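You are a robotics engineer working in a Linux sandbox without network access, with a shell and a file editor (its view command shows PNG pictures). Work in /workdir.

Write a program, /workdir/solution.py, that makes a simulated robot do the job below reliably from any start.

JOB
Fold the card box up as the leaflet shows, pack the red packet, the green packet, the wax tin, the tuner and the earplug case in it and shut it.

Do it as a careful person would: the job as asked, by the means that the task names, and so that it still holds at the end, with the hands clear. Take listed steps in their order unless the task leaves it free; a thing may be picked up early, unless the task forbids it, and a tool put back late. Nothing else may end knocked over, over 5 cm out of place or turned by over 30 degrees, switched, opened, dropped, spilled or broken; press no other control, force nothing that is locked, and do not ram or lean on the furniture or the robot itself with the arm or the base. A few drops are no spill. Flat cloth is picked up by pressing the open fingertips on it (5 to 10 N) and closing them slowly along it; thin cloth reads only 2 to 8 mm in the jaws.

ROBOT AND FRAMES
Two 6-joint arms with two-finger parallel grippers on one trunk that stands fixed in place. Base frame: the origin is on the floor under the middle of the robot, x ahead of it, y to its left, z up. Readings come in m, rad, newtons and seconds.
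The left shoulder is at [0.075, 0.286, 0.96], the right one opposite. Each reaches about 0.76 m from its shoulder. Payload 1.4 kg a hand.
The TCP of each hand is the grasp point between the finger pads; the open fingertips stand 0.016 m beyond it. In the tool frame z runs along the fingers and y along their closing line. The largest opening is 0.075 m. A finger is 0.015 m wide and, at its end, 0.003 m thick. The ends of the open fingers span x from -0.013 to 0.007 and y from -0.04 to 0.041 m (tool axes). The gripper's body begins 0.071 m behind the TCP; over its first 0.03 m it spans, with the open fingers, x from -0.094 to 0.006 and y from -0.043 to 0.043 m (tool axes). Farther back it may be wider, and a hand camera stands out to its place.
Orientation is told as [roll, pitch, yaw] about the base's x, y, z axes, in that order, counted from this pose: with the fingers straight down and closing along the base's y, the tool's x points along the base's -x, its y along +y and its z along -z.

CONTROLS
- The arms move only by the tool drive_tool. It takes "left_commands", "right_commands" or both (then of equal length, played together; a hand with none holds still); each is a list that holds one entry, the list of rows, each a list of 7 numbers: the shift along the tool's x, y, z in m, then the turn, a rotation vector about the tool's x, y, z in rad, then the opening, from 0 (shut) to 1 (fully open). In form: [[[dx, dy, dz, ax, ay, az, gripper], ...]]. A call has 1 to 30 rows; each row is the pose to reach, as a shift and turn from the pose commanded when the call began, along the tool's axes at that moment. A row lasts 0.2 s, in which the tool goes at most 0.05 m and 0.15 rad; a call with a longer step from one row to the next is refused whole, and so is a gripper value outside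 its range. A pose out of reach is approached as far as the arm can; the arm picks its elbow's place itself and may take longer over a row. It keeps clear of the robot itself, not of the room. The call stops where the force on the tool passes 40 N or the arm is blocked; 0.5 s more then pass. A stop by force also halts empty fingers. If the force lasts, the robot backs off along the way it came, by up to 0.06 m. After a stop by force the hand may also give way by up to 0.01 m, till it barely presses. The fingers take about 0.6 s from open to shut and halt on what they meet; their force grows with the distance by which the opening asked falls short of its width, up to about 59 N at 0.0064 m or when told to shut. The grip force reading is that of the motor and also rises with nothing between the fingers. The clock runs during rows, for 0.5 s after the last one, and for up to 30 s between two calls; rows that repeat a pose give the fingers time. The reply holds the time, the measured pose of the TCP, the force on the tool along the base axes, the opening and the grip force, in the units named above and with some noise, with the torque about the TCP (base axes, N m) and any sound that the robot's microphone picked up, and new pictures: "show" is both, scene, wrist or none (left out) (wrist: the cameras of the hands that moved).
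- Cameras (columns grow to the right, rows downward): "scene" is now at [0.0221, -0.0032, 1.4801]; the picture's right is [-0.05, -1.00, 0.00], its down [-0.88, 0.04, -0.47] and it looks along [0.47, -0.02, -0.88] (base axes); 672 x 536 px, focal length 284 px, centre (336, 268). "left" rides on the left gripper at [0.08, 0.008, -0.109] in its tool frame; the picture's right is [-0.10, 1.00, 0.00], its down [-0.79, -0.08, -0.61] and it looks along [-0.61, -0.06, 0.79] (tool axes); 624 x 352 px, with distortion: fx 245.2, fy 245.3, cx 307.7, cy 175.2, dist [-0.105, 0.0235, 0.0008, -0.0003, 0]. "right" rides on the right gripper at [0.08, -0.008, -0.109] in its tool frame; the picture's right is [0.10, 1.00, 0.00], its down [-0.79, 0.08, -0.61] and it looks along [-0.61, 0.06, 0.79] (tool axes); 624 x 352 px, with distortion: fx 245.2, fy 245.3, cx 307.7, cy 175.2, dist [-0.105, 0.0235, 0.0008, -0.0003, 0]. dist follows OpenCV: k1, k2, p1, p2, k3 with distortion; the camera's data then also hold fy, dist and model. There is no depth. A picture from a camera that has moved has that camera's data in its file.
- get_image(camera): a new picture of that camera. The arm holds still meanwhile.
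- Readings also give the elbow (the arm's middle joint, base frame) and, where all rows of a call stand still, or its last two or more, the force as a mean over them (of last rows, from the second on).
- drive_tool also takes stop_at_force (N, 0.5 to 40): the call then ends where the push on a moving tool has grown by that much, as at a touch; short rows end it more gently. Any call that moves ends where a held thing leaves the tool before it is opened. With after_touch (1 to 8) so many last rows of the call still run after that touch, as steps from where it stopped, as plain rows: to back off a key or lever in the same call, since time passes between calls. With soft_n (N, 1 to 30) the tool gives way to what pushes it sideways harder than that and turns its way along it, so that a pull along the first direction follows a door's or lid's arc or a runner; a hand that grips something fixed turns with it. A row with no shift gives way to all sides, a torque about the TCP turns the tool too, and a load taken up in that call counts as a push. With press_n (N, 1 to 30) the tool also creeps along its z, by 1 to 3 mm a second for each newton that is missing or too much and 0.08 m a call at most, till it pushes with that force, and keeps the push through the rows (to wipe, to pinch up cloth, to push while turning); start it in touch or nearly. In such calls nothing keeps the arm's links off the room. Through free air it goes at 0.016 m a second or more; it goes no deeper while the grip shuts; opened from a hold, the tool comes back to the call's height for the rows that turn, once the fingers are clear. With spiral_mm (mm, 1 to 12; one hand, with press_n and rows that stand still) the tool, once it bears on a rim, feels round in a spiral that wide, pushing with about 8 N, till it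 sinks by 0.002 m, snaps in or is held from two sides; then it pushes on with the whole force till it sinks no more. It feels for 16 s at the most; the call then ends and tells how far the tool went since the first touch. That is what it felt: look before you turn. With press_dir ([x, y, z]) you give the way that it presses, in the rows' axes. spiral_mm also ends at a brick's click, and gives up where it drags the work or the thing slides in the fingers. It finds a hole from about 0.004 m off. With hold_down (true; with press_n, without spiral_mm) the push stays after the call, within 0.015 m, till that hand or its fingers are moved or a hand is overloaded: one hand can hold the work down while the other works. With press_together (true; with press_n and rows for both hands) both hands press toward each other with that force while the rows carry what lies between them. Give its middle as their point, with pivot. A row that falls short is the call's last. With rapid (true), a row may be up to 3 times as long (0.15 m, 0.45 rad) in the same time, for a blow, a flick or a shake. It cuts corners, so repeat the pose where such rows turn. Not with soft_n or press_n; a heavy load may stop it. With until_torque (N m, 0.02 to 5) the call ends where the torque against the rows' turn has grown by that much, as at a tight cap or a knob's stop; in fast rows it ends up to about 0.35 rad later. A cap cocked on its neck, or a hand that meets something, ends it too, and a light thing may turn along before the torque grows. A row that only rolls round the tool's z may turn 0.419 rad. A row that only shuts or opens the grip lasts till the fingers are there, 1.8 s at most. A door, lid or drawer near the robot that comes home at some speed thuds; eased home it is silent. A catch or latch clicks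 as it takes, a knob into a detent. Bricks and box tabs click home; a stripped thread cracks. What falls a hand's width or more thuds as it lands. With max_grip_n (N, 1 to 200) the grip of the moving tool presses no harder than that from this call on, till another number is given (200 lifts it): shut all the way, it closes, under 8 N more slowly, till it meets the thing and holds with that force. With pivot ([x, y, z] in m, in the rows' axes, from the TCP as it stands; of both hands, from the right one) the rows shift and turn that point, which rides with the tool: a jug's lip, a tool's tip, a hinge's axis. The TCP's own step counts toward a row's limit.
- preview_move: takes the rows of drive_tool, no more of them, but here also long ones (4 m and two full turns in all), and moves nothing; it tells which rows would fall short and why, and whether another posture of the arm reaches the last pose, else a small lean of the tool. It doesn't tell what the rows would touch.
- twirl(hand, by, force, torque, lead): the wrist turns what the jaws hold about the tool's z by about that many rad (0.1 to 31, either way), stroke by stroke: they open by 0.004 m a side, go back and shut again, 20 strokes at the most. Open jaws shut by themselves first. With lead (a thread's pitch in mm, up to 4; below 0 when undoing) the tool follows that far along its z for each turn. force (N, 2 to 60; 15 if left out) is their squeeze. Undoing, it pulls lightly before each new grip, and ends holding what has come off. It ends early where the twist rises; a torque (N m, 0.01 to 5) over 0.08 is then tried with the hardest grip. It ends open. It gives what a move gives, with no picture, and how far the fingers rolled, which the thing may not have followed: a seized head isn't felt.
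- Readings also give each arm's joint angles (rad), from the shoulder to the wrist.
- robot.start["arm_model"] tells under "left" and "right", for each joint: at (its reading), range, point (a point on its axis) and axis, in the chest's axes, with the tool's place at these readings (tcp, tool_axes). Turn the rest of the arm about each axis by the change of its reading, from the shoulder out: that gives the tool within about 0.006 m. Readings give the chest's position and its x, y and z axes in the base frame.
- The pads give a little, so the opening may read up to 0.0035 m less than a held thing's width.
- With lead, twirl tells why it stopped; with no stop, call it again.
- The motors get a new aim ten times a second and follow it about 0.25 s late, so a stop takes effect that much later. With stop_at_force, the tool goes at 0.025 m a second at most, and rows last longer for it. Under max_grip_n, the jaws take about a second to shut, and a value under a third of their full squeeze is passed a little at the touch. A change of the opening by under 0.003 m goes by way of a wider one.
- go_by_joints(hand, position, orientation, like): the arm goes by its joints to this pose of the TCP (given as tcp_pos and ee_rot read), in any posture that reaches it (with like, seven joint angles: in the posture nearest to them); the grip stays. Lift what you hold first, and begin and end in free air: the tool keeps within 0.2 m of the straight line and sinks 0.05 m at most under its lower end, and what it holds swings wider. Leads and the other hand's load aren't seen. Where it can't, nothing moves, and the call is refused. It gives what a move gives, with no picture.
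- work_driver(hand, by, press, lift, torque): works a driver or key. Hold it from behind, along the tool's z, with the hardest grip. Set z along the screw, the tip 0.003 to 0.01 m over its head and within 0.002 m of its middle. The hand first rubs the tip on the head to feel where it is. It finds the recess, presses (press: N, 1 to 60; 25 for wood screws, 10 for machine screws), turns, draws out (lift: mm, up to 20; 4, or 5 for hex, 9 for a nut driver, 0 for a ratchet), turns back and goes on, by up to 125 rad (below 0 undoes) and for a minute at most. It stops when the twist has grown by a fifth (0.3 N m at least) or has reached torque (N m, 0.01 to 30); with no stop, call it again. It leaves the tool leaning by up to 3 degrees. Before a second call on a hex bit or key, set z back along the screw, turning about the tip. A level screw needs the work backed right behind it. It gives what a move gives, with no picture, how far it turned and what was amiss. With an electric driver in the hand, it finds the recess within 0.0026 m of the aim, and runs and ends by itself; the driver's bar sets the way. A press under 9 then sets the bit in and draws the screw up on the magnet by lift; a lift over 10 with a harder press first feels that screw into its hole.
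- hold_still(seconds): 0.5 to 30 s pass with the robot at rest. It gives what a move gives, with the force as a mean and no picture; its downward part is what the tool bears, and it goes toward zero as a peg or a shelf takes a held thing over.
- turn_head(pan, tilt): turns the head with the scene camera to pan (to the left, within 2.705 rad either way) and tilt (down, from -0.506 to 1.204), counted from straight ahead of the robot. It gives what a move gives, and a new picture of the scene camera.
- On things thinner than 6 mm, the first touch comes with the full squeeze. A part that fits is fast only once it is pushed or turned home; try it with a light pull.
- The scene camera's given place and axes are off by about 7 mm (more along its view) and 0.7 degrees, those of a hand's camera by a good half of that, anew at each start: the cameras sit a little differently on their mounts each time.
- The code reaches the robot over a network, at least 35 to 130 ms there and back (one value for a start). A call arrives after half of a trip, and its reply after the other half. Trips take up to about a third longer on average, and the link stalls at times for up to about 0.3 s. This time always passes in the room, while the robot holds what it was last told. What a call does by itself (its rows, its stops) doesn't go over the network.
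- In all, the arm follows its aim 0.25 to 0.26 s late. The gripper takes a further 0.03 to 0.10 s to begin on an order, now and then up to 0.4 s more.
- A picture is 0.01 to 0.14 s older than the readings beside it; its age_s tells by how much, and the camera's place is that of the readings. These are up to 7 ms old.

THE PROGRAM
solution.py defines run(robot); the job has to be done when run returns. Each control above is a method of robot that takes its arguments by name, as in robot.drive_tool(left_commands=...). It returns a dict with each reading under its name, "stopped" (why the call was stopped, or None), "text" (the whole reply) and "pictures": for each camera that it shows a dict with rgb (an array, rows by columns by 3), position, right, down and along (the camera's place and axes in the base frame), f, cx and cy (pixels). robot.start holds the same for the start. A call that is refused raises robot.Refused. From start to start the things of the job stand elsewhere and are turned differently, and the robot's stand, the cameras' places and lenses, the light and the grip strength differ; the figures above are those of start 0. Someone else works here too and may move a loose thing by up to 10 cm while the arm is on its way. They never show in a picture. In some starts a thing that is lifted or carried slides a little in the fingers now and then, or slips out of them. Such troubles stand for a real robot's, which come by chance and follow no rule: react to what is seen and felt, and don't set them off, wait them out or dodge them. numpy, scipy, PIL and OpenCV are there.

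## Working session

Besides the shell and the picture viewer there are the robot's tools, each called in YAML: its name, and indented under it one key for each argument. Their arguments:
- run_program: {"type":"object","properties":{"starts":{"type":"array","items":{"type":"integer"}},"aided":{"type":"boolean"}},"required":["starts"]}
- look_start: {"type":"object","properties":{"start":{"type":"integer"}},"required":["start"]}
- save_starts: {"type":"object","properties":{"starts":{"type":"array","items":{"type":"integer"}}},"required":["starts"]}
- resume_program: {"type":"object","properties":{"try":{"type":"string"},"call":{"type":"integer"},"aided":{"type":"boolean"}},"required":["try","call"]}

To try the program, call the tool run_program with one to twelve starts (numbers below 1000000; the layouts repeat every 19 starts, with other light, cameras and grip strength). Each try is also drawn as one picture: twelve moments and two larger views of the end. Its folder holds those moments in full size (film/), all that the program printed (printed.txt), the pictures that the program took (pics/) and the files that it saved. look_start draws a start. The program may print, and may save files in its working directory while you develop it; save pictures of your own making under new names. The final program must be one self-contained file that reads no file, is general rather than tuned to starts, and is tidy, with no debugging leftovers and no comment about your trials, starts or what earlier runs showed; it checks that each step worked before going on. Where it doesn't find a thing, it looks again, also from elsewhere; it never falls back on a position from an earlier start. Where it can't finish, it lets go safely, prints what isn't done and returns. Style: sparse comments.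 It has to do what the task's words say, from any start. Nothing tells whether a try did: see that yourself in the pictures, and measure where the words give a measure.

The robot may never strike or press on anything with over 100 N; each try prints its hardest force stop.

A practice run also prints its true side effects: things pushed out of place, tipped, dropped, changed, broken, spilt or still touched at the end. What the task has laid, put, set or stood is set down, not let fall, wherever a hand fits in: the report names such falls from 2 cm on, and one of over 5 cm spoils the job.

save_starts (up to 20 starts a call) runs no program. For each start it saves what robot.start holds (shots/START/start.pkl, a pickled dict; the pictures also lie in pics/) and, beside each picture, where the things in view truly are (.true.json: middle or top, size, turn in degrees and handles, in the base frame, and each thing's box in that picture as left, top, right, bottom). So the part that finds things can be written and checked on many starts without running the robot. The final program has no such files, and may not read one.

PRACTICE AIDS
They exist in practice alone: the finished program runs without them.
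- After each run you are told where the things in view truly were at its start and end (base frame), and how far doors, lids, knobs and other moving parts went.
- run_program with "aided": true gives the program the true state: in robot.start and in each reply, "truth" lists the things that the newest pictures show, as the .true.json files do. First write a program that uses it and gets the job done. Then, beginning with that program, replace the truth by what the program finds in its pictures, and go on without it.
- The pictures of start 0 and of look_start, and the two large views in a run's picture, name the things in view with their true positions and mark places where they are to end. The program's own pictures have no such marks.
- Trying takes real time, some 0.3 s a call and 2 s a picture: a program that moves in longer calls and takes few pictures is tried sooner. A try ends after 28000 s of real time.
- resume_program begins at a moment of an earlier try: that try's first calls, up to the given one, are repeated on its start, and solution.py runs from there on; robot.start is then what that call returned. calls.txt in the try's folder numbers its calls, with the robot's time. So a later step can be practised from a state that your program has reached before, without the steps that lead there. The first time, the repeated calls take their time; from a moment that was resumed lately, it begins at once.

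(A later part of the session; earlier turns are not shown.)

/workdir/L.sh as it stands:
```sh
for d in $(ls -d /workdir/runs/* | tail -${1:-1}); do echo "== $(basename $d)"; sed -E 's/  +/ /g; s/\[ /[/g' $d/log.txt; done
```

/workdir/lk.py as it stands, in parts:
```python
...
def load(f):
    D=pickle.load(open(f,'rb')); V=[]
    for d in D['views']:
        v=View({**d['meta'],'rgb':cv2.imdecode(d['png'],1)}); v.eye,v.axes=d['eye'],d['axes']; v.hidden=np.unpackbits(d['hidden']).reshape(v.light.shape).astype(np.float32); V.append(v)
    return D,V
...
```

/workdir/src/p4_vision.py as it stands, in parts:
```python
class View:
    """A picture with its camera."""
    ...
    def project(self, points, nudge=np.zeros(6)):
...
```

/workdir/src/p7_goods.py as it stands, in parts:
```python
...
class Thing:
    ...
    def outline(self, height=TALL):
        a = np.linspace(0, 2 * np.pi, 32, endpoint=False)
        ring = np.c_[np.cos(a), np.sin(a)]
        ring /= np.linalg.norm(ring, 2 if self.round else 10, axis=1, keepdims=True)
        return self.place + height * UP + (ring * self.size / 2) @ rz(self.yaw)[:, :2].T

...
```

run_program:
  starts: [0,2,4,10,14,16]
  aided: true

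```text
start 0: the program ran to its end; ended at 1582 s after 666 calls; force stops 1, the hardest at 40 N; side effects: none; picture: runs/077_start0/film.png
truly, at the start (base frame, m): card box middle [0.404, 0.181, 0.721], turned -97.0 degrees; red packet middle [0.529, -0.194, 0.734], turned 172.0 degrees; card box inside top [0.406, 0.18, 0.723], turned -97.0 degrees; green packet middle [0.441, -0.182, 0.734], turned 172.0 degrees; wax tin middle [0.54, -0.125, 0.734], turned 172.0 degrees; tuner middle [0.451, -0.113, 0.734], turned 172.0 degrees; earplug case middle [0.505, -0.052, 0.734], turned 172.0 degrees; card box right front ear middle [0.294, 0.079, 0.721], turned to -0.0 degrees (shut 90.0, open 0.0); card box wall top middle [0.285, 0.195, 0.721], turned to -0.0 degrees (shut 90.0, open 0.0); card box inner wall middle [0.26, 0.198, 0.721], turned to 0.0 degrees (shut 90.0, open 0.0); card box front wall middle [0.311, 0.192, 0.721], turned to -0.0 degrees (shut 90.0, open 0.0); card box right side middle [0.39, 0.067, 0.721], turned to 0.0 degrees (shut 90.0, open 0.0); card box right back ear middle [0.483, 0.056, 0.721], turned to 0.0 degrees (shut 90.0, open 0.0); card box left front ear middle [0.322, 0.306, 0.721], turned to -0.0 degrees (shut 90.0, open 0.0); card box back wall middle [0.498, 0.169, 0.721], turned to -0.0 degrees (shut 90.0, open 0.0); card box left side middle [0.418, 0.294, 0.721], turned to 0.0 degrees (shut 90.0, open 0.0)
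truly, at the end (base frame, m): card box middle [0.341, 0.13, 0.721], turned -3.0 degrees; red packet middle [0.307, 0.153, 0.732], turned -93.0 degrees; card box inside top [0.341, 0.132, 0.723], turned -3.0 degrees; green packet middle [0.38, 0.145, 0.732], turned -94.0 degrees; wax tin middle [0.339, 0.098, 0.732], turned -71.0 degrees; tuner middle [0.287, 0.104, 0.741], turned -93.0 degrees; earplug case middle [0.512, -0.049, 0.734], turned 172.0 degrees; card box lid flap middle [0.35, 0.321, 0.862], turned to 70.3 degrees (shut 90.0, open 0.0); card box left lid wing middle [0.261, 0.276, 0.814], turned to 89.9 degrees (shut 90.0, open 0.0); card box lid middle [0.348, 0.281, 0.8], turned to 0.0 degrees (shut 90.0, open 0.0); card box right lid wing middle [0.435, 0.267, 0.814], turned to 89.6 degrees (shut 90.0, open 0.0); card box back wall middle [0.345, 0.218, 0.737], turned to 44.3 degrees (shut 90.0, open 0.0); card box left back ear middle [0.277, 0.198, 0.744], turned to 97.0 degrees (shut 90.0, open 0.0); card box right back ear middle [0.41, 0.195, 0.744], turned to 88.8 degrees (shut 90.0, open 0.0); card box left side middle [0.249, 0.134, 0.744], turned to 89.5 degrees (shut 90.0, open 0.0); card box right side middle [0.433, 0.126, 0.744], turned to 88.8 degrees (shut 90.0, open 0.0)
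truly, parts that move: card box right front ear turns from 90 (shut) to 0 (open) degrees: -0 at the start, -5.4 to 124.9 on the way, 89.6 at the end; card box wall top turns from 90 (shut) to 0 (open) degrees: -0 at the start, -0 to 118.5 on the way, 83.9 at the end; card box inner wall turns from 90 (shut) to 0 (open) degrees: 0 at the start, 0 to 109.7 on the way, 95.2 at the end; card box front wall turns from 90 (shut) to 0 (open) degrees: -0 at the start, -0.2 to 93.8 on the way, 89.4 at the end; card box right side turns from 90 (shut) to 0 (open) degrees: 0 at the start, 0 to 138.3 on the way, 88.8 at the end; card box right back ear turns from 90 (shut) to 0 (open) degrees: 0 at the start, -5.6 to 148.6 on the way, 88.8 at the end; card box left front ear turns from 90 (shut) to 0 (open) degrees: -0 at the start, -6.4 to 127 on the way, 89.6 at the end; card box back wall turns from 90 (shut) to 0 (open) degrees: -0 at the start, -1.8 to 90.5 on the way, 44.3 at the end
folding the right wing: stopped in row 6 (left hand): the force on the tool passed its limit at 40 N (the readings are from after the stop); the commanded pose is now the measured one
packing the tuner: it is not between the fingers
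packing the tuner: the tuner is out of reach
packing the tuner: the tuner is out of reach
packing the tuner: the tuner is out of reach
packing the tuner: the tuner is out of reach
packing the tuner: it is not to be seen
packing the tuner: the tuner is out of reach

start 2: the program ran to its end; ended at 1803 s after 776 calls; force stops 3, the hardest at 44 N; side effects: none; picture: runs/077_start2/film.png
truly, at the start (base frame, m): card box middle [0.442, 0.12, 0.721], turned -112.0 degrees; red packet middle [0.474, -0.256, 0.734], turned 98.0 degrees; card box inside top [0.444, 0.119, 0.723], turned -112.0 degrees; green packet middle [0.461, -0.168, 0.734], turned 98.0 degrees; wax tin middle [0.544, -0.248, 0.734], turned 98.0 degrees; tuner middle [0.53, -0.159, 0.734], turned 98.0 degrees; earplug case middle [0.604, -0.193, 0.734], turned 98.0 degrees; card box right front ear middle [0.311, 0.049, 0.721], turned to -0.0 degrees (shut 90.0, open 0.0); card box front wall middle [0.355, 0.154, 0.721], turned to -0.0 degrees (shut 90.0, open 0.0); card box wall top middle [0.331, 0.164, 0.721], turned to -0.0 degrees (shut 90.0, open 0.0); card box inner wall middle [0.307, 0.173, 0.721], turned to 0.0 degrees (shut 90.0, open 0.0); card box right side middle [0.401, 0.014, 0.721], turned to 0.0 degrees (shut 90.0, open 0.0); card box right back ear middle [0.488, -0.02, 0.721], turned to 0.0 degrees (shut 90.0, open 0.0); card box left front ear middle [0.394, 0.261, 0.721], turned to -0.0 degrees (shut 90.0, open 0.0); card box back wall middle [0.53, 0.085, 0.721], turned to -0.0 degrees (shut 90.0, open 0.0); card box left side middle [0.484, 0.226, 0.721], turned to 0.0 degrees (shut 90.0, open 0.0)
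truly, at the end (base frame, m): card box middle [0.336, 0.079, 0.721], turned -17.0 degrees; red packet middle [0.314, 0.102, 0.732], turned 74.0 degrees; card box inside top [0.336, 0.08, 0.723], turned -17.0 degrees; green packet middle [0.382, 0.082, 0.732], turned -106.0 degrees; wax tin middle [0.33, 0.04, 0.732], turned -158.0 degrees; tuner middle [0.273, 0.058, 0.732], turned 70.0 degrees; earplug case middle [0.605, -0.193, 0.734], turned 98.0 degrees; card box lid flap middle [0.395, 0.277, 0.848], turned to 70.0 degrees (shut 90.0, open 0.0); card box left lid wing middle [0.296, 0.249, 0.805], turned to 89.8 degrees (shut 90.0, open 0.0); card box lid middle [0.382, 0.232, 0.79], turned to -1.2 degrees (shut 90.0, open 0.0); card box right lid wing middle [0.465, 0.198, 0.805], turned to 82.6 degrees (shut 90.0, open 0.0); card box left back ear middle [0.292, 0.162, 0.744], turned to 93.0 degrees (shut 90.0, open 0.0); card box back wall middle [0.361, 0.164, 0.736], turned to 38.8 degrees (shut 90.0, open 0.0); card box left side middle [0.248, 0.105, 0.744], turned to 89.6 degrees (shut 90.0, open 0.0); card box right back ear middle [0.418, 0.126, 0.743], turned to 89.3 degrees (shut 90.0, open 0.0); goods tray middle [0.538, -0.203, 0.726], turned 98.0 degrees
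truly, parts that move: card box right front ear turns from 90 (shut) to 0 (open) degrees: -0 at the start, -7.6 to 130.5 on the way, 89.6 at the end; card box front wall turns from 90 (shut) to 0 (open) degrees: -0 at the start, -0.2 to 94.4 on the way, 89.4 at the end; card box wall top turns from 90 (shut) to 0 (open) degrees: -0 at the start, -0 to 115.5 on the way, 92.6 at the end; card box inner wall turns from 90 (shut) to 0 (open) degrees: 0 at the start, 0 to 109.8 on the way, 86.5 at the end; card box right side turns from 90 (shut) to 0 (open) degrees: 0 at the start, -0.1 to 139.8 on the way, 91.7 at the end; card box right back ear turns from 90 (shut) to 0 (open) degrees: 0 at the start, -7.9 to 150.5 on the way, 89.3 at the end; card box left front ear turns from 90 (shut) to 0 (open) degrees: -0 at the start, -5.8 to 127.5 on the way, 89.6 at the end; card box back wall turns from 90 (shut) to 0 (open) degrees: -0 at the start, -1.7 to 90.6 on the way, 38.8 at the end
folding the left wing: stopped in row 6 (left hand): the force on the tool passed its limit at 40 N (the readings are from after the stop); the commanded pose is now the measured one
folding the left wing: stopped in row 6 (left hand): the force on the tool passed its limit at 40 N (the readings are from after the stop); the commanded pose is now the measured one
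folding the back: the left hand cannot reach
packing the tuner: it is not between the fingers
packing the tuner: it is not between the fingers
packing the tuner: it is not to be seen
packing the tuner: it is not between the fingers
packing the tuner: it does not stay in one place
packing the tuner: it does not stay in one place
packing the tuner: stopped in row 1 (right hand): the force on the tool passed its limit at 44 N (the readings are from after the stop); the commanded pose is now the measured one

start 4: the program ran to its end; ended at 1122 s after 511 calls; force stops 0; side effects: none; picture: runs/077_start4/film.png
truly, at the start (base frame, m): card box middle [0.444, 0.169, 0.721], turned -102.0 degrees; red packet middle [0.593, -0.152, 0.734], turned -20.0 degrees; card box inside top [0.446, 0.168, 0.723], turned -102.0 degrees; green packet middle [0.677, -0.182, 0.734], turned -20.0 degrees; wax tin middle [0.568, -0.217, 0.734], turned -20.0 degrees; tuner middle [0.652, -0.247, 0.734], turned -20.0 degrees; earplug case middle [0.587, -0.296, 0.734], turned -20.0 degrees; card box right front ear middle [0.326, 0.077, 0.721], turned to -0.0 degrees (shut 90.0, open 0.0); card box inner wall middle [0.302, 0.198, 0.721], turned to 0.0 degrees (shut 90.0, open 0.0); card box wall top middle [0.326, 0.193, 0.721], turned to -0.0 degrees (shut 90.0, open 0.0); card box right side middle [0.421, 0.057, 0.721], turned to 0.0 degrees (shut 90.0, open 0.0); card box front wall middle [0.352, 0.188, 0.721], turned to -0.0 degrees (shut 90.0, open 0.0); card box right back ear middle [0.513, 0.038, 0.721], turned to 0.0 degrees (shut 90.0, open 0.0); card box left front ear middle [0.372, 0.3, 0.721], turned to -0.0 degrees (shut 90.0, open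 0.0); card box back wall middle [0.536, 0.15, 0.721], turned to -0.0 degrees (shut 90.0, open 0.0); card box left side middle [0.467, 0.28, 0.721], turned to 0.0 degrees (shut 90.0, open 0.0)
truly, at the end (base frame, m): card box middle [0.359, 0.161, 0.722], turned -22.0 degrees; red packet middle [0.593, -0.152, 0.734], turned -20.0 degrees; card box inside top [0.36, 0.163, 0.723], turned -22.0 degrees; green packet middle [0.677, -0.182, 0.734], turned -20.0 degrees; wax tin middle [0.568, -0.217, 0.734], turned -20.0 degrees; tuner middle [0.652, -0.247, 0.734], turned -20.0 degrees; earplug case middle [0.587, -0.296, 0.734], turned -20.0 degrees; card box left lid wing middle [0.333, 0.373, 0.722], turned to 0.3 degrees (shut 90.0, open 0.0); card box left back ear middle [0.308, 0.283, 0.744], turned to 1.3 degrees (shut 90.0, open 0.0); card box lid flap middle [0.459, 0.41, 0.722], turned to -0.0 degrees (shut 90.0, open 0.0); card box lid middle [0.428, 0.331, 0.722], turned to 0.0 degrees (shut 90.0, open 0.0); card box back wall middle [0.395, 0.249, 0.722], turned to -0.0 degrees (shut 90.0, open 0.0); card box wall top middle [0.322, 0.07, 0.76], turned to 58.0 degrees (shut 90.0, open 0.0); card box left side middle [0.273, 0.196, 0.744], turned to 84.8 degrees (shut 90.0, open 0.0); card box inner wall middle [0.331, 0.091, 0.769], turned to 55.5 degrees (shut 90.0, open 0.0); card box front wall middle [0.327, 0.082, 0.739], turned to 51.4 degrees (shut 90.0, open 0.0)
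truly, parts that move: card box right front ear turns from 90 (shut) to 0 (open) degrees: -0 at the start, -6.1 to 127.4 on the way, 83.2 at the end; card box inner wall turns from 90 (shut) to 0 (open) degrees: 0 at the start, 0 to 111.6 on the way, 55.5 at the end; card box wall top turns from 90 (shut) to 0 (open) degrees: -0 at the start, -0 to 102.2 on the way, 58 at the end; card box right side turns from 90 (shut) to 0 (open) degrees: 0 at the start, -0.1 to 138.7 on the way, 84.8 at the end; card box front wall turns from 90 (shut) to 0 (open) degrees: -0 at the start, -0.2 to 94.4 on the way, 51.4 at the end; card box right back ear turns from 90 (shut) to 0 (open) degrees: 0 at the start, -6.3 to 2.5 on the way, -0.4 at the end; card box left front ear turns from 90 (shut) to 0 (open) degrees: -0 at the start, -5.5 to 129.7 on the way, 86 at the end; card box back wall turns from 90 (shut) to 0 (open) degrees: -0 at the start, -1.6 to 1.2 on the way, -0 at the end

start 10: the program ran to its end; ended at 1889 s after 815 calls; force stops 2, the hardest at 40 N; side effects: none; picture: runs/077_start10/film.png
truly, at the start (base frame, m): card box middle [0.501, 0.121, 0.721], turned 4.0 degrees; red packet middle [0.498, -0.215, 0.734], turned 45.0 degrees; card box inside top [0.501, 0.122, 0.723], turned 4.0 degrees; green packet middle [0.561, -0.152, 0.734], turned 45.0 degrees; wax tin middle [0.546, -0.266, 0.734], turned 45.0 degrees; tuner middle [0.61, -0.202, 0.734], turned 45.0 degrees; earplug case middle [0.626, -0.282, 0.734], turned 45.0 degrees; card box left side middle [0.387, 0.113, 0.721], turned to 0.0 degrees (shut 90.0, open 0.0); card box left front ear middle [0.394, 0.016, 0.721], turned to -0.0 degrees (shut 90.0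, open 0.0); card box left back ear middle [0.381, 0.206, 0.721], turned to 0.0 degrees (shut 90.0, open 0.0); card box front wall middle [0.507, 0.027, 0.721], turned to -0.0 degrees (shut 90.0, open 0.0); card box wall top middle [0.509, 0.001, 0.721], turned to -0.0 degrees (shut 90.0, open 0.0); card box back wall middle [0.495, 0.215, 0.721], turned to -0.0 degrees (shut 90.0, open 0.0); card box inner wall middle [0.511, -0.025, 0.721], turned to 0.0 degrees (shut 90.0, open 0.0); card box left lid wing middle [0.385, 0.299, 0.721], turned to 0.0 degrees (shut 90.0, open 0.0); card box lid middle [0.489, 0.303, 0.721], turned to 0.0 degrees (shut 90.0, open 0.0)
truly, at the end (base frame, m): card box middle [0.352, 0.124, 0.721], turned 6.0 degrees; red packet middle [0.385, 0.151, 0.732], turned 96.0 degrees; card box inside top [0.352, 0.126, 0.723], turned 6.0 degrees; green packet middle [0.423, 0.149, 0.732], turned 96.0 degrees; wax tin middle [0.423, 0.096, 0.732], turned 177.0 degrees; tuner middle [0.386, 0.096, 0.732], turned 81.0 degrees; earplug case middle [0.626, -0.282, 0.734], turned 45.0 degrees; card box lid flap middle [0.332, 0.318, 0.86], turned to 70.3 degrees (shut 90.0, open 0.0); card box left lid wing middle [0.25, 0.258, 0.812], turned to 89.7 degrees (shut 90.0, open 0.0); card box lid middle [0.336, 0.276, 0.798], turned to -0.2 degrees (shut 90.0, open 0.0); card box right lid wing middle [0.423, 0.276, 0.812], turned to 89.7 degrees (shut 90.0, open 0.0); card box back wall middle [0.343, 0.212, 0.737], turned to 43.1 degrees (shut 90.0, open 0.0); card box left back ear middle [0.279, 0.183, 0.744], turned to 94.4 degrees (shut 90.0, open 0.0); card box right back ear middle [0.411, 0.2, 0.744], turned to 87.8 degrees (shut 90.0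, open 0.0); card box left side middle [0.261, 0.115, 0.744], turned to 89.8 degrees (shut 90.0, open 0.0); card box right side middle [0.443, 0.134, 0.744], turned to 88.7 degrees (shut 90.0, open 0.0)
truly, parts that move: card box left side turns from 90 (shut) to 0 (open) degrees: 0 at the start, -0.1 to 138.8 on the way, 89.8 at the end; card box left front ear turns from 90 (shut) to 0 (open) degrees: -0 at the start, -6.3 to 123.8 on the way, 89.6 at the end; card box left back ear turns from 90 (shut) to 0 (open) degrees: 0 at the start, -6.5 to 157.9 on the way, 94.4 at the end; card box front wall turns from 90 (shut) to 0 (open) degrees: -0 at the start, -0.2 to 94.4 on the way, 89.4 at the end; card box wall top turns from 90 (shut) to 0 (open) degrees: -0 at the start, -0 to 117.3 on the way, 82.7 at the end; card box back wall turns from 90 (shut) to 0 (open) degrees: -0 at the start, -1.9 to 90.6 on the way, 43.1 at the end; card box inner wall turns from 90 (shut) to 0 (open) degrees: 0 at the start, 0 to 110.7 on the way, 96.3 at the end; card box left lid wing turns from 90 (shut) to 0 (open) degrees: 0 at the start, 0 to 150.7 on the way, 89.7 at the end
locking the front wall: stopped in row 13 (right hand): the arm was blocked; the commanded pose is now the measured one
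locking the front wall: stopped in row 2 (left hand): the force on the tool passed its limit at 40 N (the readings are from after the stop); the commanded pose is now the measured one
folding the left wing: stopped in row 6 (left hand): the force on the tool passed its limit at 40 N (the readings are from after the stop); the commanded pose is now the measured one
packing the tuner: the tuner is out of reach
packing the tuner: it is not between the fingers
packing the tuner: the tuner is out of reach
packing the tuner: the tuner is out of reach
packing the tuner: the tuner is out of reach
packing the tuner: the tuner is out of reach
packing the tuner: the tuner is out of reach

start 14: the program ran to its end; ended at 2177 s after 960 calls; force stops 1, the hardest at 40 N; side effects: none; picture: runs/077_start14/film.png
truly, at the start (base frame, m): card box middle [0.35, 0.199, 0.721], turned -63.0 degrees; red packet middle [0.359, -0.051, 0.734], turned -24.0 degrees; card box inside top [0.352, 0.2, 0.723], turned -63.0 degrees; green packet middle [0.44, -0.087, 0.734], turned -24.0 degrees; wax tin middle [0.329, -0.114, 0.734], turned -24.0 degrees; tuner middle [0.411, -0.151, 0.734], turned -24.0 degrees; earplug case middle [0.343, -0.195, 0.734], turned -24.0 degrees; card box front wall middle [0.267, 0.156, 0.721], turned to -0.0 degrees (shut 90.0, open 0.0); card box wall top middle [0.244, 0.144, 0.721], turned to -0.0 degrees (shut 90.0, open 0.0); card box inner wall middle [0.221, 0.132, 0.721], turned to 0.0 degrees (shut 90.0, open 0.0); goods tray middle [0.37, -0.132, 0.726], turned -24.0 degrees; card box right front ear middle [0.317, 0.054, 0.721], turned to -0.0 degrees (shut 90.0, open 0.0); card box right side middle [0.403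, 0.098, 0.721], turned to 0.0 degrees (shut 90.0, open 0.0); card box left front ear middle [0.212, 0.256, 0.721], turned to -0.0 degrees (shut 90.0, open 0.0); card box left side middle [0.298, 0.301, 0.721], turned to 0.0 degrees (shut 90.0, open 0.0); card box back wall middle [0.434, 0.243, 0.721], turned to -0.0 degrees (shut 90.0, open 0.0)
truly, at the end (base frame, m): card box middle [0.34, 0.193, 0.721], turned -71.0 degrees; red packet middle [0.377, 0.17, 0.732], turned 12.0 degrees; card box inside top [0.342, 0.193, 0.723], turned -71.0 degrees; green packet middle [0.382, 0.132, 0.732], turned 15.0 degrees; wax tin middle [0.317, 0.134, 0.732], turned 44.0 degrees; tuner middle [0.411, -0.151, 0.734], turned -24.0 degrees; earplug case middle [0.331, 0.135, 0.75], turned 16.0 degrees; goods tray middle [0.37, -0.132, 0.726], turned -24.0 degrees; card box left side middle [0.311, 0.279, 0.744], turned to 90.0 degrees (shut 90.0, open 0.0); card box left back ear middle [0.381, 0.276, 0.744], turned to 97.3 degrees (shut 90.0, open 0.0); card box left lid wing middle [0.482, 0.332, 0.766], turned to 89.6 degrees (shut 90.0, open 0.0); card box wall top middle [0.275, 0.171, 0.767], turned to 82.5 degrees (shut 90.0, open 0.0); card box back wall middle [0.429, 0.222, 0.727], turned to 14.6 degrees (shut 90.0, open 0.0); card box inner wall middle [0.279, 0.172, 0.745], turned to 96.6 degrees (shut 90.0, open 0.0); card box front wall middle [0.272, 0.17, 0.744], turned to 89.4 degrees (shut 90.0, open 0.0); card box lid middle [0.511, 0.25, 0.748], turned to -1.1 degrees (shut 90.0, open 0.0)
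truly, parts that move: card box front wall turns from 90 (shut) to 0 (open) degrees: -0 at the start, -0.2 to 93.7 on the way, 89.4 at the end; card box wall top turns from 90 (shut) to 0 (open) degrees: -0 at the start, -0 to 99.8 on the way, 82.5 at the end; card box inner wall turns from 90 (shut) to 0 (open) degrees: 0 at the start, 0 to 111.2 on the way, 96.6 at the end; card box right front ear turns from 90 (shut) to 0 (open) degrees: -0 at the start, -5.9 to 122.3 on the way, 89.6 at the end; card box right side turns from 90 (shut) to 0 (open) degrees: 0 at the start, -0.1 to 138.6 on the way, 88.7 at the end; card box left front ear turns from 90 (shut) to 0 (open) degrees: -0 at the start, -5.7 to 128.2 on the way, 89.6 at the end; card box left side turns from 90 (shut) to 0 (open) degrees: 0 at the start, -0.1 to 138.5 on the way, 90 at the end; card box back wall turns from 90 (shut) to 0 (open) degrees: -0 at the start, -1.5 to 89.7 on the way, 14.6 at the end
packing the red packet: stopped in row 9 (right hand): the held thing left the tool; the commanded pose is now the measured one
packing the tuner: it does not stay in one place
packing the tuner: the tuner is out of reach
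packing the tuner: it does not stay in one place
packing the tuner: the tuner is out of reach
packing the tuner: the tuner is out of reach
packing the tuner: it is not between the fingers
packing the earplug case: stopped in row 1 (right hand): the force on the tool passed its limit at 40 N (the readings are from after the stop); the commanded pose is now the measured one
packing the green packet: it is not to be seen
packing the green packet: it is not to be seen
packing the green packet: it is not to be seen
packing the green packet: it is not to be seen
packing the green packet: it is not to be seen
packing the green packet: it is not to be seen
packing the green packet: it is not to be seen
packing the green packet: it is not to be seen

start 16: the program ran to its end; ended at 1651 s after 677 calls; force stops 1, the hardest at 40 N; side effects: none; picture: runs/077_start16/film.png
truly, at the start (base frame, m): card box middle [0.463, 0.27, 0.721], turned 9.0 degrees; red packet middle [0.438, -0.123, 0.734], turned 15.0 degrees; card box inside top [0.463, 0.272, 0.723], turned 9.0 degrees; green packet middle [0.524, -0.101, 0.734], turned 15.0 degrees; wax tin middle [0.453, -0.192, 0.734], turned 15.0 degrees; tuner middle [0.54, -0.169, 0.734], turned 15.0 degrees; earplug case middle [0.514, -0.246, 0.734], turned 15.0 degrees; card box left front ear middle [0.365, 0.157, 0.721], turned to -0.0 degrees (shut 90.0, open 0.0); card box left side middle [0.35, 0.252, 0.721], turned to 0.0 degrees (shut 90.0, open 0.0); card box wall top middle [0.481, 0.151, 0.721], turned to -0.0 degrees (shut 90.0, open 0.0); card box inner wall middle [0.485, 0.126, 0.721], turned to 0.0 degrees (shut 90.0, open 0.0); card box front wall middle [0.477, 0.177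, 0.721], turned to -0.0 degrees (shut 90.0, open 0.0); card box left back ear middle [0.336, 0.345, 0.721], turned to 0.0 degrees (shut 90.0, open 0.0); card box back wall middle [0.448, 0.363, 0.721], turned to -0.0 degrees (shut 90.0, open 0.0); card box right front ear middle [0.59, 0.192, 0.721], turned to -0.0 degrees (shut 90.0, open 0.0); card box right side middle [0.576, 0.287, 0.721], turned to 0.0 degrees (shut 90.0, open 0.0)
truly, at the end (base frame, m): card box middle [0.31, 0.125, 0.721], turned -3.0 degrees; red packet middle [0.275, 0.149, 0.732], turned 86.0 degrees; card box inside top [0.31, 0.126, 0.723], turned -3.0 degrees; green packet middle [0.35, 0.143, 0.732], turned 88.0 degrees; wax tin middle [0.305, 0.096, 0.732], turned 132.0 degrees; tuner middle [0.546, -0.185, 0.74], turned 0.0 degrees; earplug case middle [0.515, -0.248, 0.734], turned 14.0 degrees; card box lid flap middle [0.321, 0.316, 0.862], turned to 69.9 degrees (shut 90.0, open 0.0); card box lid middle [0.318, 0.276, 0.799], turned to 0.1 degrees (shut 90.0, open 0.0); card box left lid wing middle [0.231, 0.271, 0.813], turned to 90.1 degrees (shut 90.0, open 0.0); card box right lid wing middle [0.405, 0.261, 0.813], turned to 89.8 degrees (shut 90.0, open 0.0); card box back wall middle [0.315, 0.212, 0.737], turned to 44.0 degrees (shut 90.0, open 0.0); card box left back ear middle [0.247, 0.194, 0.744], turned to 96.6 degrees (shut 90.0, open 0.0); card box right back ear middle [0.38, 0.189, 0.744], turned to 89.8 degrees (shut 90.0, open 0.0); card box left side middle [0.218, 0.13, 0.744], turned to 89.3 degrees (shut 90.0, open 0.0); card box right side middle [0.402, 0.119, 0.744], turned to 88.7 degrees (shut 90.0, open 0.0)
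truly, parts that move: card box left front ear turns from 90 (shut) to 0 (open) degrees: -0 at the start, -6.5 to 122.2 on the way, 89.6 at the end; card box left side turns from 90 (shut) to 0 (open) degrees: 0 at the start, 0 to 139 on the way, 89.3 at the end; card box wall top turns from 90 (shut) to 0 (open) degrees: -0 at the start, -0 to 110.2 on the way, 82 at the end; card box inner wall turns from 90 (shut) to 0 (open) degrees: 0 at the start, 0 to 109.8 on the way, 97 at the end; card box front wall turns from 90 (shut) to 0 (open) degrees: -0 at the start, -0.2 to 94.2 on the way, 89.4 at the end; card box left back ear turns from 90 (shut) to 0 (open) degrees: 0 at the start, -6.7 to 161.3 on the way, 96.6 at the end; card box back wall turns from 90 (shut) to 0 (open) degrees: -0 at the start, -2 to 90.6 on the way, 44 at the end; card box right front ear turns from 90 (shut) to 0 (open) degrees: -0 at the start, -5.6 to 123.1 on the way, 89.6 at the end
folding the right wing: stopped in row 5 (left hand): the force on the tool passed its limit at 40 N (the readings are from after the stop); the commanded pose is now the measured one
packing the tuner: it is not to be seen
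packing the tuner: it is not to be seen
packing the tuner: it is not between the fingers
packing the tuner: it is not to be seen
packing the tuner: it is not to be seen
packing the tuner: it is not to be seen
packing the tuner: it is not to be seen
packing the tuner: it is not to be seen
```

```bash
cd /workdir; sh L.sh 6 | grep -E '^==|TROUBLE|ERR|END|unreach' | cut -c1-200
```

```text
== 077_start0
TROUBLE stopped in row 6 (left hand): the force on the tool passed its limit a ['fold_wing:350', 'fold_flap:164', 'take_flap:148']
TROUBLE it is not between the fingers ['achieve:32', '<lambda>:78', 'pack:60']
TROUBLE the tuner is out of reach ['<lambda>:78', 'pack:45', 'plan_packing:133']
TROUBLE the tuner is out of reach ['<lambda>:78', 'pack:45', 'plan_packing:133']
TROUBLE the tuner is out of reach ['<lambda>:78', 'pack:45', 'plan_packing:133']
TROUBLE the tuner is out of reach ['<lambda>:78', 'pack:45', 'plan_packing:133']
TROUBLE it is not to be seen ['achieve:32', '<lambda>:78', 'pack:44']
TROUBLE the tuner is out of reach ['<lambda>:78', 'pack:45', 'plan_packing:133']
ERR ['fill:78', 'achieve:38'] Failure('packing the tuner')
END 666 calls 1132 s wall 57 s cpu
== 077_start10
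TROUBLE stopped in row 13 (right hand): the arm was blocked; the commanded pos ['achieve:32', 'roll_front:322']
TROUBLE stopped in row 2 (left hand): the force on the tool passed its limit a ['achieve:32', 'roll_front:328', 'hold_side:291']
TROUBLE stopped in row 6 (left hand): the force on the tool passed its limit a ['fold_wing:350', 'fold_flap:164', 'take_flap:148']
TROUBLE the tuner is out of reach ['<lambda>:78', 'pack:45', 'plan_packing:133']
TROUBLE it is not between the fingers ['achieve:32', '<lambda>:78', 'pack:60']
TROUBLE the tuner is out of reach ['<lambda>:78', 'pack:45', 'plan_packing:133']
TROUBLE the tuner is out of reach ['<lambda>:78', 'pack:45', 'plan_packing:133']
TROUBLE the tuner is out of reach ['<lambda>:78', 'pack:45', 'plan_packing:133']
TROUBLE the tuner is out of reach ['<lambda>:78', 'pack:45', 'plan_packing:133']
TROUBLE the tuner is out of reach ['<lambda>:78', 'pack:45', 'plan_packing:133']
ERR ['fill:78', 'achieve:38'] Failure('packing the tuner')
END 815 calls 1444 s wall 70 s cpu
== 077_start14
TROUBLE stopped in row 9 (right hand): the held thing left the tool; the comma ['achieve:32', '<lambda>:78', 'pack:61']
TROUBLE it does not stay in one place ['achieve:32', '<lambda>:78', 'pack:53']
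TROUBLE the tuner is out of reach ['<lambda>:78', 'pack:45', 'plan_packing:133']
TROUBLE it does not stay in one place ['achieve:32', '<lambda>:78', 'pack:53']
TROUBLE the tuner is out of reach ['<lambda>:78', 'pack:45', 'plan_packing:133']
TROUBLE the tuner is out of reach ['<lambda>:78', 'pack:45', 'plan_packing:133']
TROUBLE it is not between the fingers ['achieve:32', '<lambda>:78', 'pack:60']
unreachable (21, 25, array([386.6, 121.5, 895.5]), array([52.2, 70.1, 13.8, 81.2, 89.8, -0.8]))
unreachable (20, 27, array([386. , 110.7, 900.6]), array([51.7, 69.4, 13.8, 83.4, 89.9, -2. ]))
TROUBLE stopped in row 1 (right hand): the force on the tool passed its limit ['achieve:32', '<lambda>:78', 'pack:65']
unreachable (20, 27, array([386.6, 107. , 902. ]), array([51.4, 69.2, 13.8, 83.6, 89.9, -2. ]))
TROUBLE it is not to be seen ['achieve:32', '<lambda>:78', 'pack:44']
unreachable (20, 27, array([387.3, 106.7, 902. ]), array([51.3, 69.2, 13.8, 83.6, 89.9, -2. ]))
TROUBLE it is not to be seen ['achieve:32', '<lambda>:78', 'pack:44']
unreachable (20, 27, array([386.7, 107. , 902. ]), array([51.4, 69.2, 13.8, 83.6, 89.9, -2. ]))
TROUBLE it is not to be seen ['achieve:32', '<lambda>:78', 'pack:44']
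unreachable (20, 27, array([387. , 107. , 901.9]), array([51.4, 69.2, 13.8, 83.6, 89.9, -2. ]))
TROUBLE it is not to be seen ['achieve:32', '<lambda>:78', 'pack:44']
unreachable (20, 27, array([387.4, 106.7, 901.9]), array([51.3, 69.2, 13.8, 83.6, 89.9, -2. ]))
TROUBLE it is not to be seen ['achieve:32', '<lambda>:78', 'pack:44']
unreachable (20, 27, array([386.5, 107.3, 901.9]), array([51.4, 69.2, 13.8, 83.6, 89.9, -2. ]))
TROUBLE it is not to be seen ['achieve:32', '<lambda>:78', 'pack:44']
unreachable (20, 27, array([387.1, 106.8, 901.9]), array([51.3, 69.2, 13.8, 83.6, 89.9, -2. ]))
TROUBLE it is not to be seen ['achieve:32', '<lambda>:78', 'pack:44']
unreachable (20, 27, array([387. , 107. , 901.9]), array([51.4, 69.2, 13.8, 83.6, 89.9, -2. ]))
TROUBLE it is not to be seen ['achieve:32', '<lambda>:78', 'pack:44']
unreachable (20, 27, array([387. , 107. , 901.9]), array([51.4, 69.2, 13.8, 83.6, 89.9, -2. ]))
ERR ['fill:78', 'achieve:38'] Failure('packing the green packet')
END 960 calls 1657 s wall 77 s cpu
== 077_start16
TROUBLE stopped in row 5 (left hand): the force on the tool passed its limit a ['fold_wing:350', 'fold_flap:164', 'take_flap:148']
TROUBLE it is not to be seen ['achieve:32', '<lambda>:78', 'pack:44']
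TROUBLE it is not to be seen ['achieve:32', '<lambda>:78', 'pack:44']
TROUBLE it is not between the fingers ['achieve:32', '<lambda>:78', 'pack:60']
TROUBLE it is not to be seen ['achieve:32', '<lambda>:78', 'pack:44']
TROUBLE it is not to be seen ['achieve:32', '<lambda>:78', 'pack:44']
TROUBLE it is not to be seen ['achieve:32', '<lambda>:78', 'pack:44']
TROUBLE it is not to be seen ['achieve:32', '<lambda>:78', 'pack:44']
TROUBLE it is not to be seen ['achieve:32', '<lambda>:78', 'pack:44']
ERR ['fill:78', 'achieve:38'] Failure('packing the tuner')
END 677 calls 1209 s wall 55 s cpu
== 077_start2
TROUBLE stopped in row 6 (left hand): the force on the tool passed its limit a ['fold_wing:350', 'fold_flap:164', 'take_flap:148']
TROUBLE stopped in row 6 (left hand): the force on the tool passed its limit a ['fold_wing:350', 'fold_flap:164', 'take_flap:148']
unreachable (15, 16, array([312.3, 406.5, 875.1]), array([-40.2, 38.5, 93.6, 81.5, 49.4, -53.8]))
TROUBLE the left hand cannot reach ['achieve:32', '<lambda>:431', 'raise_back:389']
TROUBLE it is not between the fingers ['achieve:32', '<lambda>:78', 'pack:60']
TROUBLE it is not between the fingers ['achieve:32', '<lambda>:78', 'pack:60']
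TROUBLE it is not to be seen ['achieve:32', '<lambda>:78', 'pack:44']
TROUBLE it is not between the fingers ['achieve:32', '<lambda>:78', 'pack:60']
TROUBLE it does not stay in one place ['achieve:32', '<lambda>:78', 'pack:53']
TROUBLE it does not stay in one place ['achieve:32', '<lambda>:78', 'pack:53']
TROUBLE stopped in row 1 (right hand): the force on the tool passed its limit ['achieve:32', '<lambda>:78', 'pack:56']
ERR ['fill:78', 'achieve:38'] Failure('packing the tuner')
END 776 calls 1325 s wall 64 s cpu
== 077_start4
ERR ['fold_up:437', 'achieve:38'] Failure('locking the front wall')
END 511 calls 817 s wall 40 s cpu
```

```bash
cd /workdir; cat lk.py; sed -n '/packing the red/,/packing the tuner/p' runs/077_start0/log.txt | sed -E 's/  +/ /g'; cat > t18.py <<'E'
from dev import *
import sys
def loads(f):
    d=pickle.load(open(f,'rb')); x=d['views'][0]
    v=View({**x['meta'],'rgb':cv2.imdecode(x['png'],1)}); v.eye,v.axes=x['eye'],x['axes']; v.hidden=np.unpackbits(x['hidden'])[:v.light.size].reshape(v.light.shape).astype(np.float32); v.raw=cv2.imdecode(x['png'],1)
    return v,d
def crop(v,p,half,z,things=(),img=None):
    c=v.project(p); M=np.array([[z,0,half*z-c[0]*z],[0,z,half*z-c[1]*z]]); o=cv2.warpAffine(v.raw[...,::-1] if img is None else img,M,(int(2*half*z),)*2,flags=cv2.INTER_CUBIC).copy()
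    for t in things:
        if t: cv2.polylines(o,[np.int32((v.project(t.outline())@M[:,:2].T+M[:,2])*16)],True,(255,255,0),1,cv2.LINE_AA,4)
    return o
def grid(T,n):
    T=T+[T[0]*0]*(-len(T)%n); cv2.imwrite('view/m.png',np.vstack([np.hstack(T[i:i+n]) for i in range(0,len(T),n)]))
if __name__=='__main__':
    T=[]
    for run in sorted(glob.glob('runs/077*')):
        seen=set()
        for f in sorted(glob.glob(run+'/seek*.pkl')):
            v,d=loads(f)
            if d['camera']=='right':
                n=d['asked'][0].name
                if n not in seen and n[0]!='e': 
                    T.append(crop(v,d['asked'][0].place,80,1.4,d['found']))
                    if n=='tuner': T.append(last)
                seen.add(n)
            else: last=crop(v,Box(**d['box']).at(0,0,20),40,2.8,d['found'])
    grid(T,5)
E
python3 t18.py
```

```text
from dev import *
def load(f):
    D=pickle.load(open(f,'rb')); V=[]
    for d in D['views']:
        v=View({**d['meta'],'rgb':cv2.imdecode(d['png'],1)}); v.eye,v.axes=d['eye'],d['axes']; v.hidden=np.unpackbits(d['hidden']).reshape(v.light.shape).astype(np.float32); V.append(v)
    return D,V
def tile(V,box,draw=True,H=300):
    o=[]
    for k,v in enumerate(V):
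        P=box.edges(v.eye)[0]; px=v.project(P); lo=np.maximum(px.min(0)-8,0).astype(int); hi=np.minimum(px.max(0)+8,v.light.shape[::-1]).astype(int)
        im=v.rgb.copy(); im[v.hidden>0]*=vec(.6,.6,1.5); im=im[lo[1]:hi[1],lo[0]:hi[0]]; W=(330,480,560)[k]*H//300; s=min(H/im.shape[0],W/im.shape[1])
        im=cv2.warpAffine((im*170/np.percentile(im,90)).clip(0,255).astype(np.uint8),np.array([[s,0,0],[0,s,0.]]),(W,H),flags=cv2.INTER_CUBIC)
        if draw:
            for p in (px-lo)*s: cv2.circle(im,tuple(np.int32(np.round(p))),0,(0,255,0))
        o.append(im)
    return np.hstack(o)
def show(tiles): cv2.imwrite('view/m.png',np.vstack(tiles)[...,::-1])
if __name__=='__main__':
    import sys
    T=[]
    for f in sys.argv[1:]:
        D,V=load(f); T.append(tile(V,refine(V[:1],Box(**D['true']),{'x':.01,'y':.01,'yaw':3},(4,3,2))))
    show(T)
@477 packing the red packet
 red p [0.8, 0.55] [ 531. -192.] 90 [np.float64(1.17), np.float64(0.04), -103.0, 10.0, 87.0, 10.0]
 red p [0.88, 0.77] [ 545. -195.] 171 [np.float64(1.17), np.float64(0.04), -21.0, 10.0, 87.0, 10.0]
 red p [0.92, 0.75] [ 549. -192.] 171 [np.float64(1.17), np.float64(0.04), -22.0, 10.0, 87.0, 10.0]
 grip 39.4 20.3 [ 0.7 -0.8 0.1]
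 put 39.4 [ 1.2 -0.6 1.1]
 > !lw+6
 seen [-37.3 8.5] [0.91, 0.57] true [-34.9 17.2 0. ] -90.0
@500 packing the green packet
 green [0.91, 0.67] [ 457. -180.] 177 [np.float64(1.14), np.float64(0.034), -20.0, 20.0, 87.0, 20.0]
 green [0.85, 0.79] [ 460. -180.] 351 [np.float64(1.14), np.float64(0.034), -26.0, 20.0, 87.0, 20.0]
 grip 33.4 22.9 [ 0.4 -0.5 0.2]
 put 33.4 [-0.2 -1.6 -1.6]
 > !lw+6
 seen [32.3 17.4] [0.71, 0.67] true [38.2 17. 0. ] -91.0
@521 packing the wax tin
 wax t [0.88, 0.88] [ 554. -121.] 0 [np.float64(1.16), np.float64(0.044), -50.0, 15.0, 87.0, 15.0]
 wax t [0.94, 0.96] [ 559. -124.] 0 [np.float64(1.16), np.float64(0.044), -50.0, 15.0, 87.0, 15.0]
 grip 43.2 22.9 [-0. -0.6 0.2]
 put 43.2 [ 0.9 0.3 -0.5]
 > !lw+6
 seen [ 0.7 -33.3] [0.89, 0.6] true [ -1.3 -33.1 0. ] -67.0
@543 packing the tuner
```

View /workdir/view/m.png

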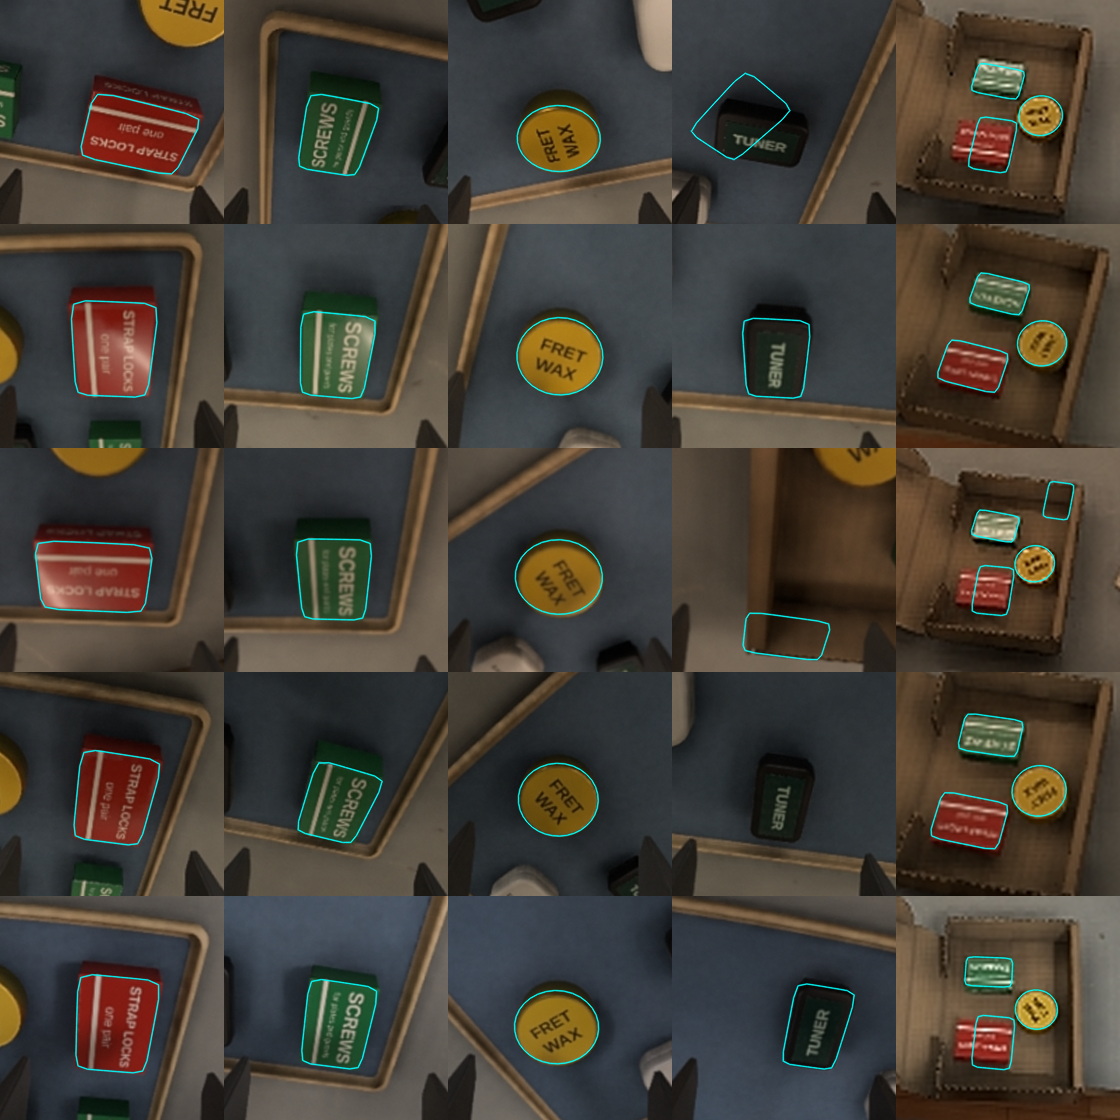

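```bash
cd /workdir; for s in 2 10 14 16; do grep seen runs/077_start$s/log.txt | head -3 | sed -E 's/  +/ /g; s/\[0[^]]*\]//' | tr '\n' ' '; echo; done; sed -E 's/  +/ /g' runs/077_start4/log.txt | grep -v '^plan' | head -75 | cut -c1-170
```

```text
 seen [-37.7 14.4]  true [-33.9 26.1 0. ] 87.0  seen [40.7 22.2]  true [42. 21.4 0. ] -91.0  seen [ -0.6 -29.2]  true [ -0.4 -28.1 0. ] -143.0 
 seen [-35.8 23.6]  true [-35.9 21.8 0. ] 92.0  seen [38.9 19.6]  true [39. 18.9 0. ] 91.0  seen [ -0.3 -31.4]  true [ -1.1 -32.4 0. ] 165.0 
 seen [-37.6 10.6]  true [-34.7 19.8 0. ] 91.0  seen [40.5 22. ]  true [40.3 20.4 0. ] 90.0  seen [ -1. -30.]  true [ -0.9 -32.1 0. ] 127.0 
 seen [-36.9 24. ]  true [-36.2 22.1 0. ] 89.0  seen [40.7 23.4]  true [39. 20.1 0. ] 91.0  seen [ -2. -26.1]  true [ -3.5 -29.2 0. ] 135.0 
flat 0.84 [ 429.2 168.9 -101.1] 1.54
cal left 10 0.98 off [-0.4 0.5 -0.1 -0. 0.5 -0.6] base [-14.9 -5. 0.8] sag [ 1. 1.7 9.3 11.5 8.6] cam [ 0.1 -0.4 5.8]
cal left 11 0.9 off [-0.4 0.5 -0. -0.1 0.6 -0.6] base [-14.8 -5. 1. ] sag [ 1.1 1.7 9.7 11.3 8.5] cam [ 0.1 -0.4 5.7]
flat 0.85 [ 429.2 168.9 -101.1] 1.84
flat 0.85 [429.6 98.3 -84.8] 1.71
flat 0.84 [422.7 256.1 -99.1] 1.74
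flat 0.71 [393.7 101.4 -88.6] 1.23
flat 0.69 [381.8 168.7 -86. ] 0.7
cal right 8 0.74 off [ 0.8 0.5 -0.2 -4.4 0.6 1.2] base [-29.9 -7.8 6.6] sag [0.3 1.2 6.3 8.5 1.1] cam [0.1 1.4 2.1]
cal right 11 0.85 off [ 0.9 0.4 -0.2 -4.3 0.6 1.3] base [-28.6 -7.8 5.9] sag [0.7 1.4 6. 8.8 1.2] cam [0.4 1.4 0.7]
flat 0.69 [381.8 168.7 -86. ] 0.71
@73 left side
 lift 55.0 41
 > x=396 y=171 yaw=-87 ls=23
@89 left side
 bent 138.4
 > ls=82
@100 right side
 > x=363 y=267 yaw=-112
 lift 55.0 40
 > rs=22
@124 right side
 bent 138.7
 > rs=83
@135 right front ear
 > x=355 y=186 yaw=8
 swung 127.4
 > rfe=75 rs=74 ?rfe57
@153 right front ear
 swung 120.2
 > y=195 rs=69 ?rfe77
@162 left front ear
 swung 129.6
 > lfe=77 ls=73 ?lfe90
@171 bending the top of the front wall
 > x=389 y=302 yaw=-13 rs=72
 lift 55.0 44
 > inner=13 top=6 ?top15
@195 bending the top of the front wall
 curled 102.2 29.3
 > inner=17 top=60 ?top67
@208 locking the front wall
 lift 55.0 43
 > front=23 !inner-6 ?front23
@225 locking the front wall
 > x=363 y=157 yaw=-21 !top+8 !inner-6
 held y=178 rfe=89 inner=22 top=68 rs=92 front=83 lfe=88 ls=84
 squeezed 9.6 y=171 yaw=-18 inner=112 front=90 ls=89
 > inner=108 top=70 !top+15 ?front82 ?inner91
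@267 locking the front wall
 held y=160 yaw=-22 inner=105 rbe=2
 squeezed 0.0 y=150 yaw=-17 inner=74 top=68 front=85 rbe=-2
 > x=352 y=112 rfe=84 inner=60 top=57 rs=86 front=51 lfe=84 ls=86 !top+9 !inner-10 !rfe-7 !lfe-6
@301 locking the front wall
 > x=362 y=147 yaw=-21 !top+9 !inner-10
 held rfe=89 top=49 rs=92 front=58 rbe=1
 squeezed 0.0 top=52 front=29 lfe=75
 > x=346 y=116 yaw=-15 rfe=75 inner=57 rs=82 front=37 ls=81 !top+14 !inner-17
@343 locking the front wall
 > x=356 y=151 yaw=-21 !top+14 !inner-17
 held rfe=89 inner=60 rs=92 front=54 lfe=83 ls=83
 squeezed 0.0 inner=57 front=27 lfe=75 ls=89
 > x=342 y=120 yaw=-15 rfe=75 rs=82 front=37 ls=81 !top+14 !inner-16
@385 locking the front wall
 > x=357 y=149 yaw=-20 !top+14 !inner-16
 held rfe=89 inner=61 rs=92 front=53 lfe=83 ls=85
 squeezed 0.0 y=142 inner=58 front=30 rbe=-1 lfe=76 ls=89
 > x=343 y=115 yaw=-14 rfe=75 rs=82 front=37 ls=82 !top+13 !inner-17
@427 locking the front wall
 > x=356 y=150 yaw=-20 !top+13 !inner-17
 held rfe=89 inner=61 rs=92 front=55 rbe=1 lfe=83
 squeezed 0.0 inner=57 front=28 lfe=76 ls=89
 > x=342 y=117 yaw=-15 rfe=75 rs=82 front=37 ls=81 !top+13 !inner-16
@469 locking the front wall
 > x=356 y=151 yaw=-20 !top+13 !inner-16
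```

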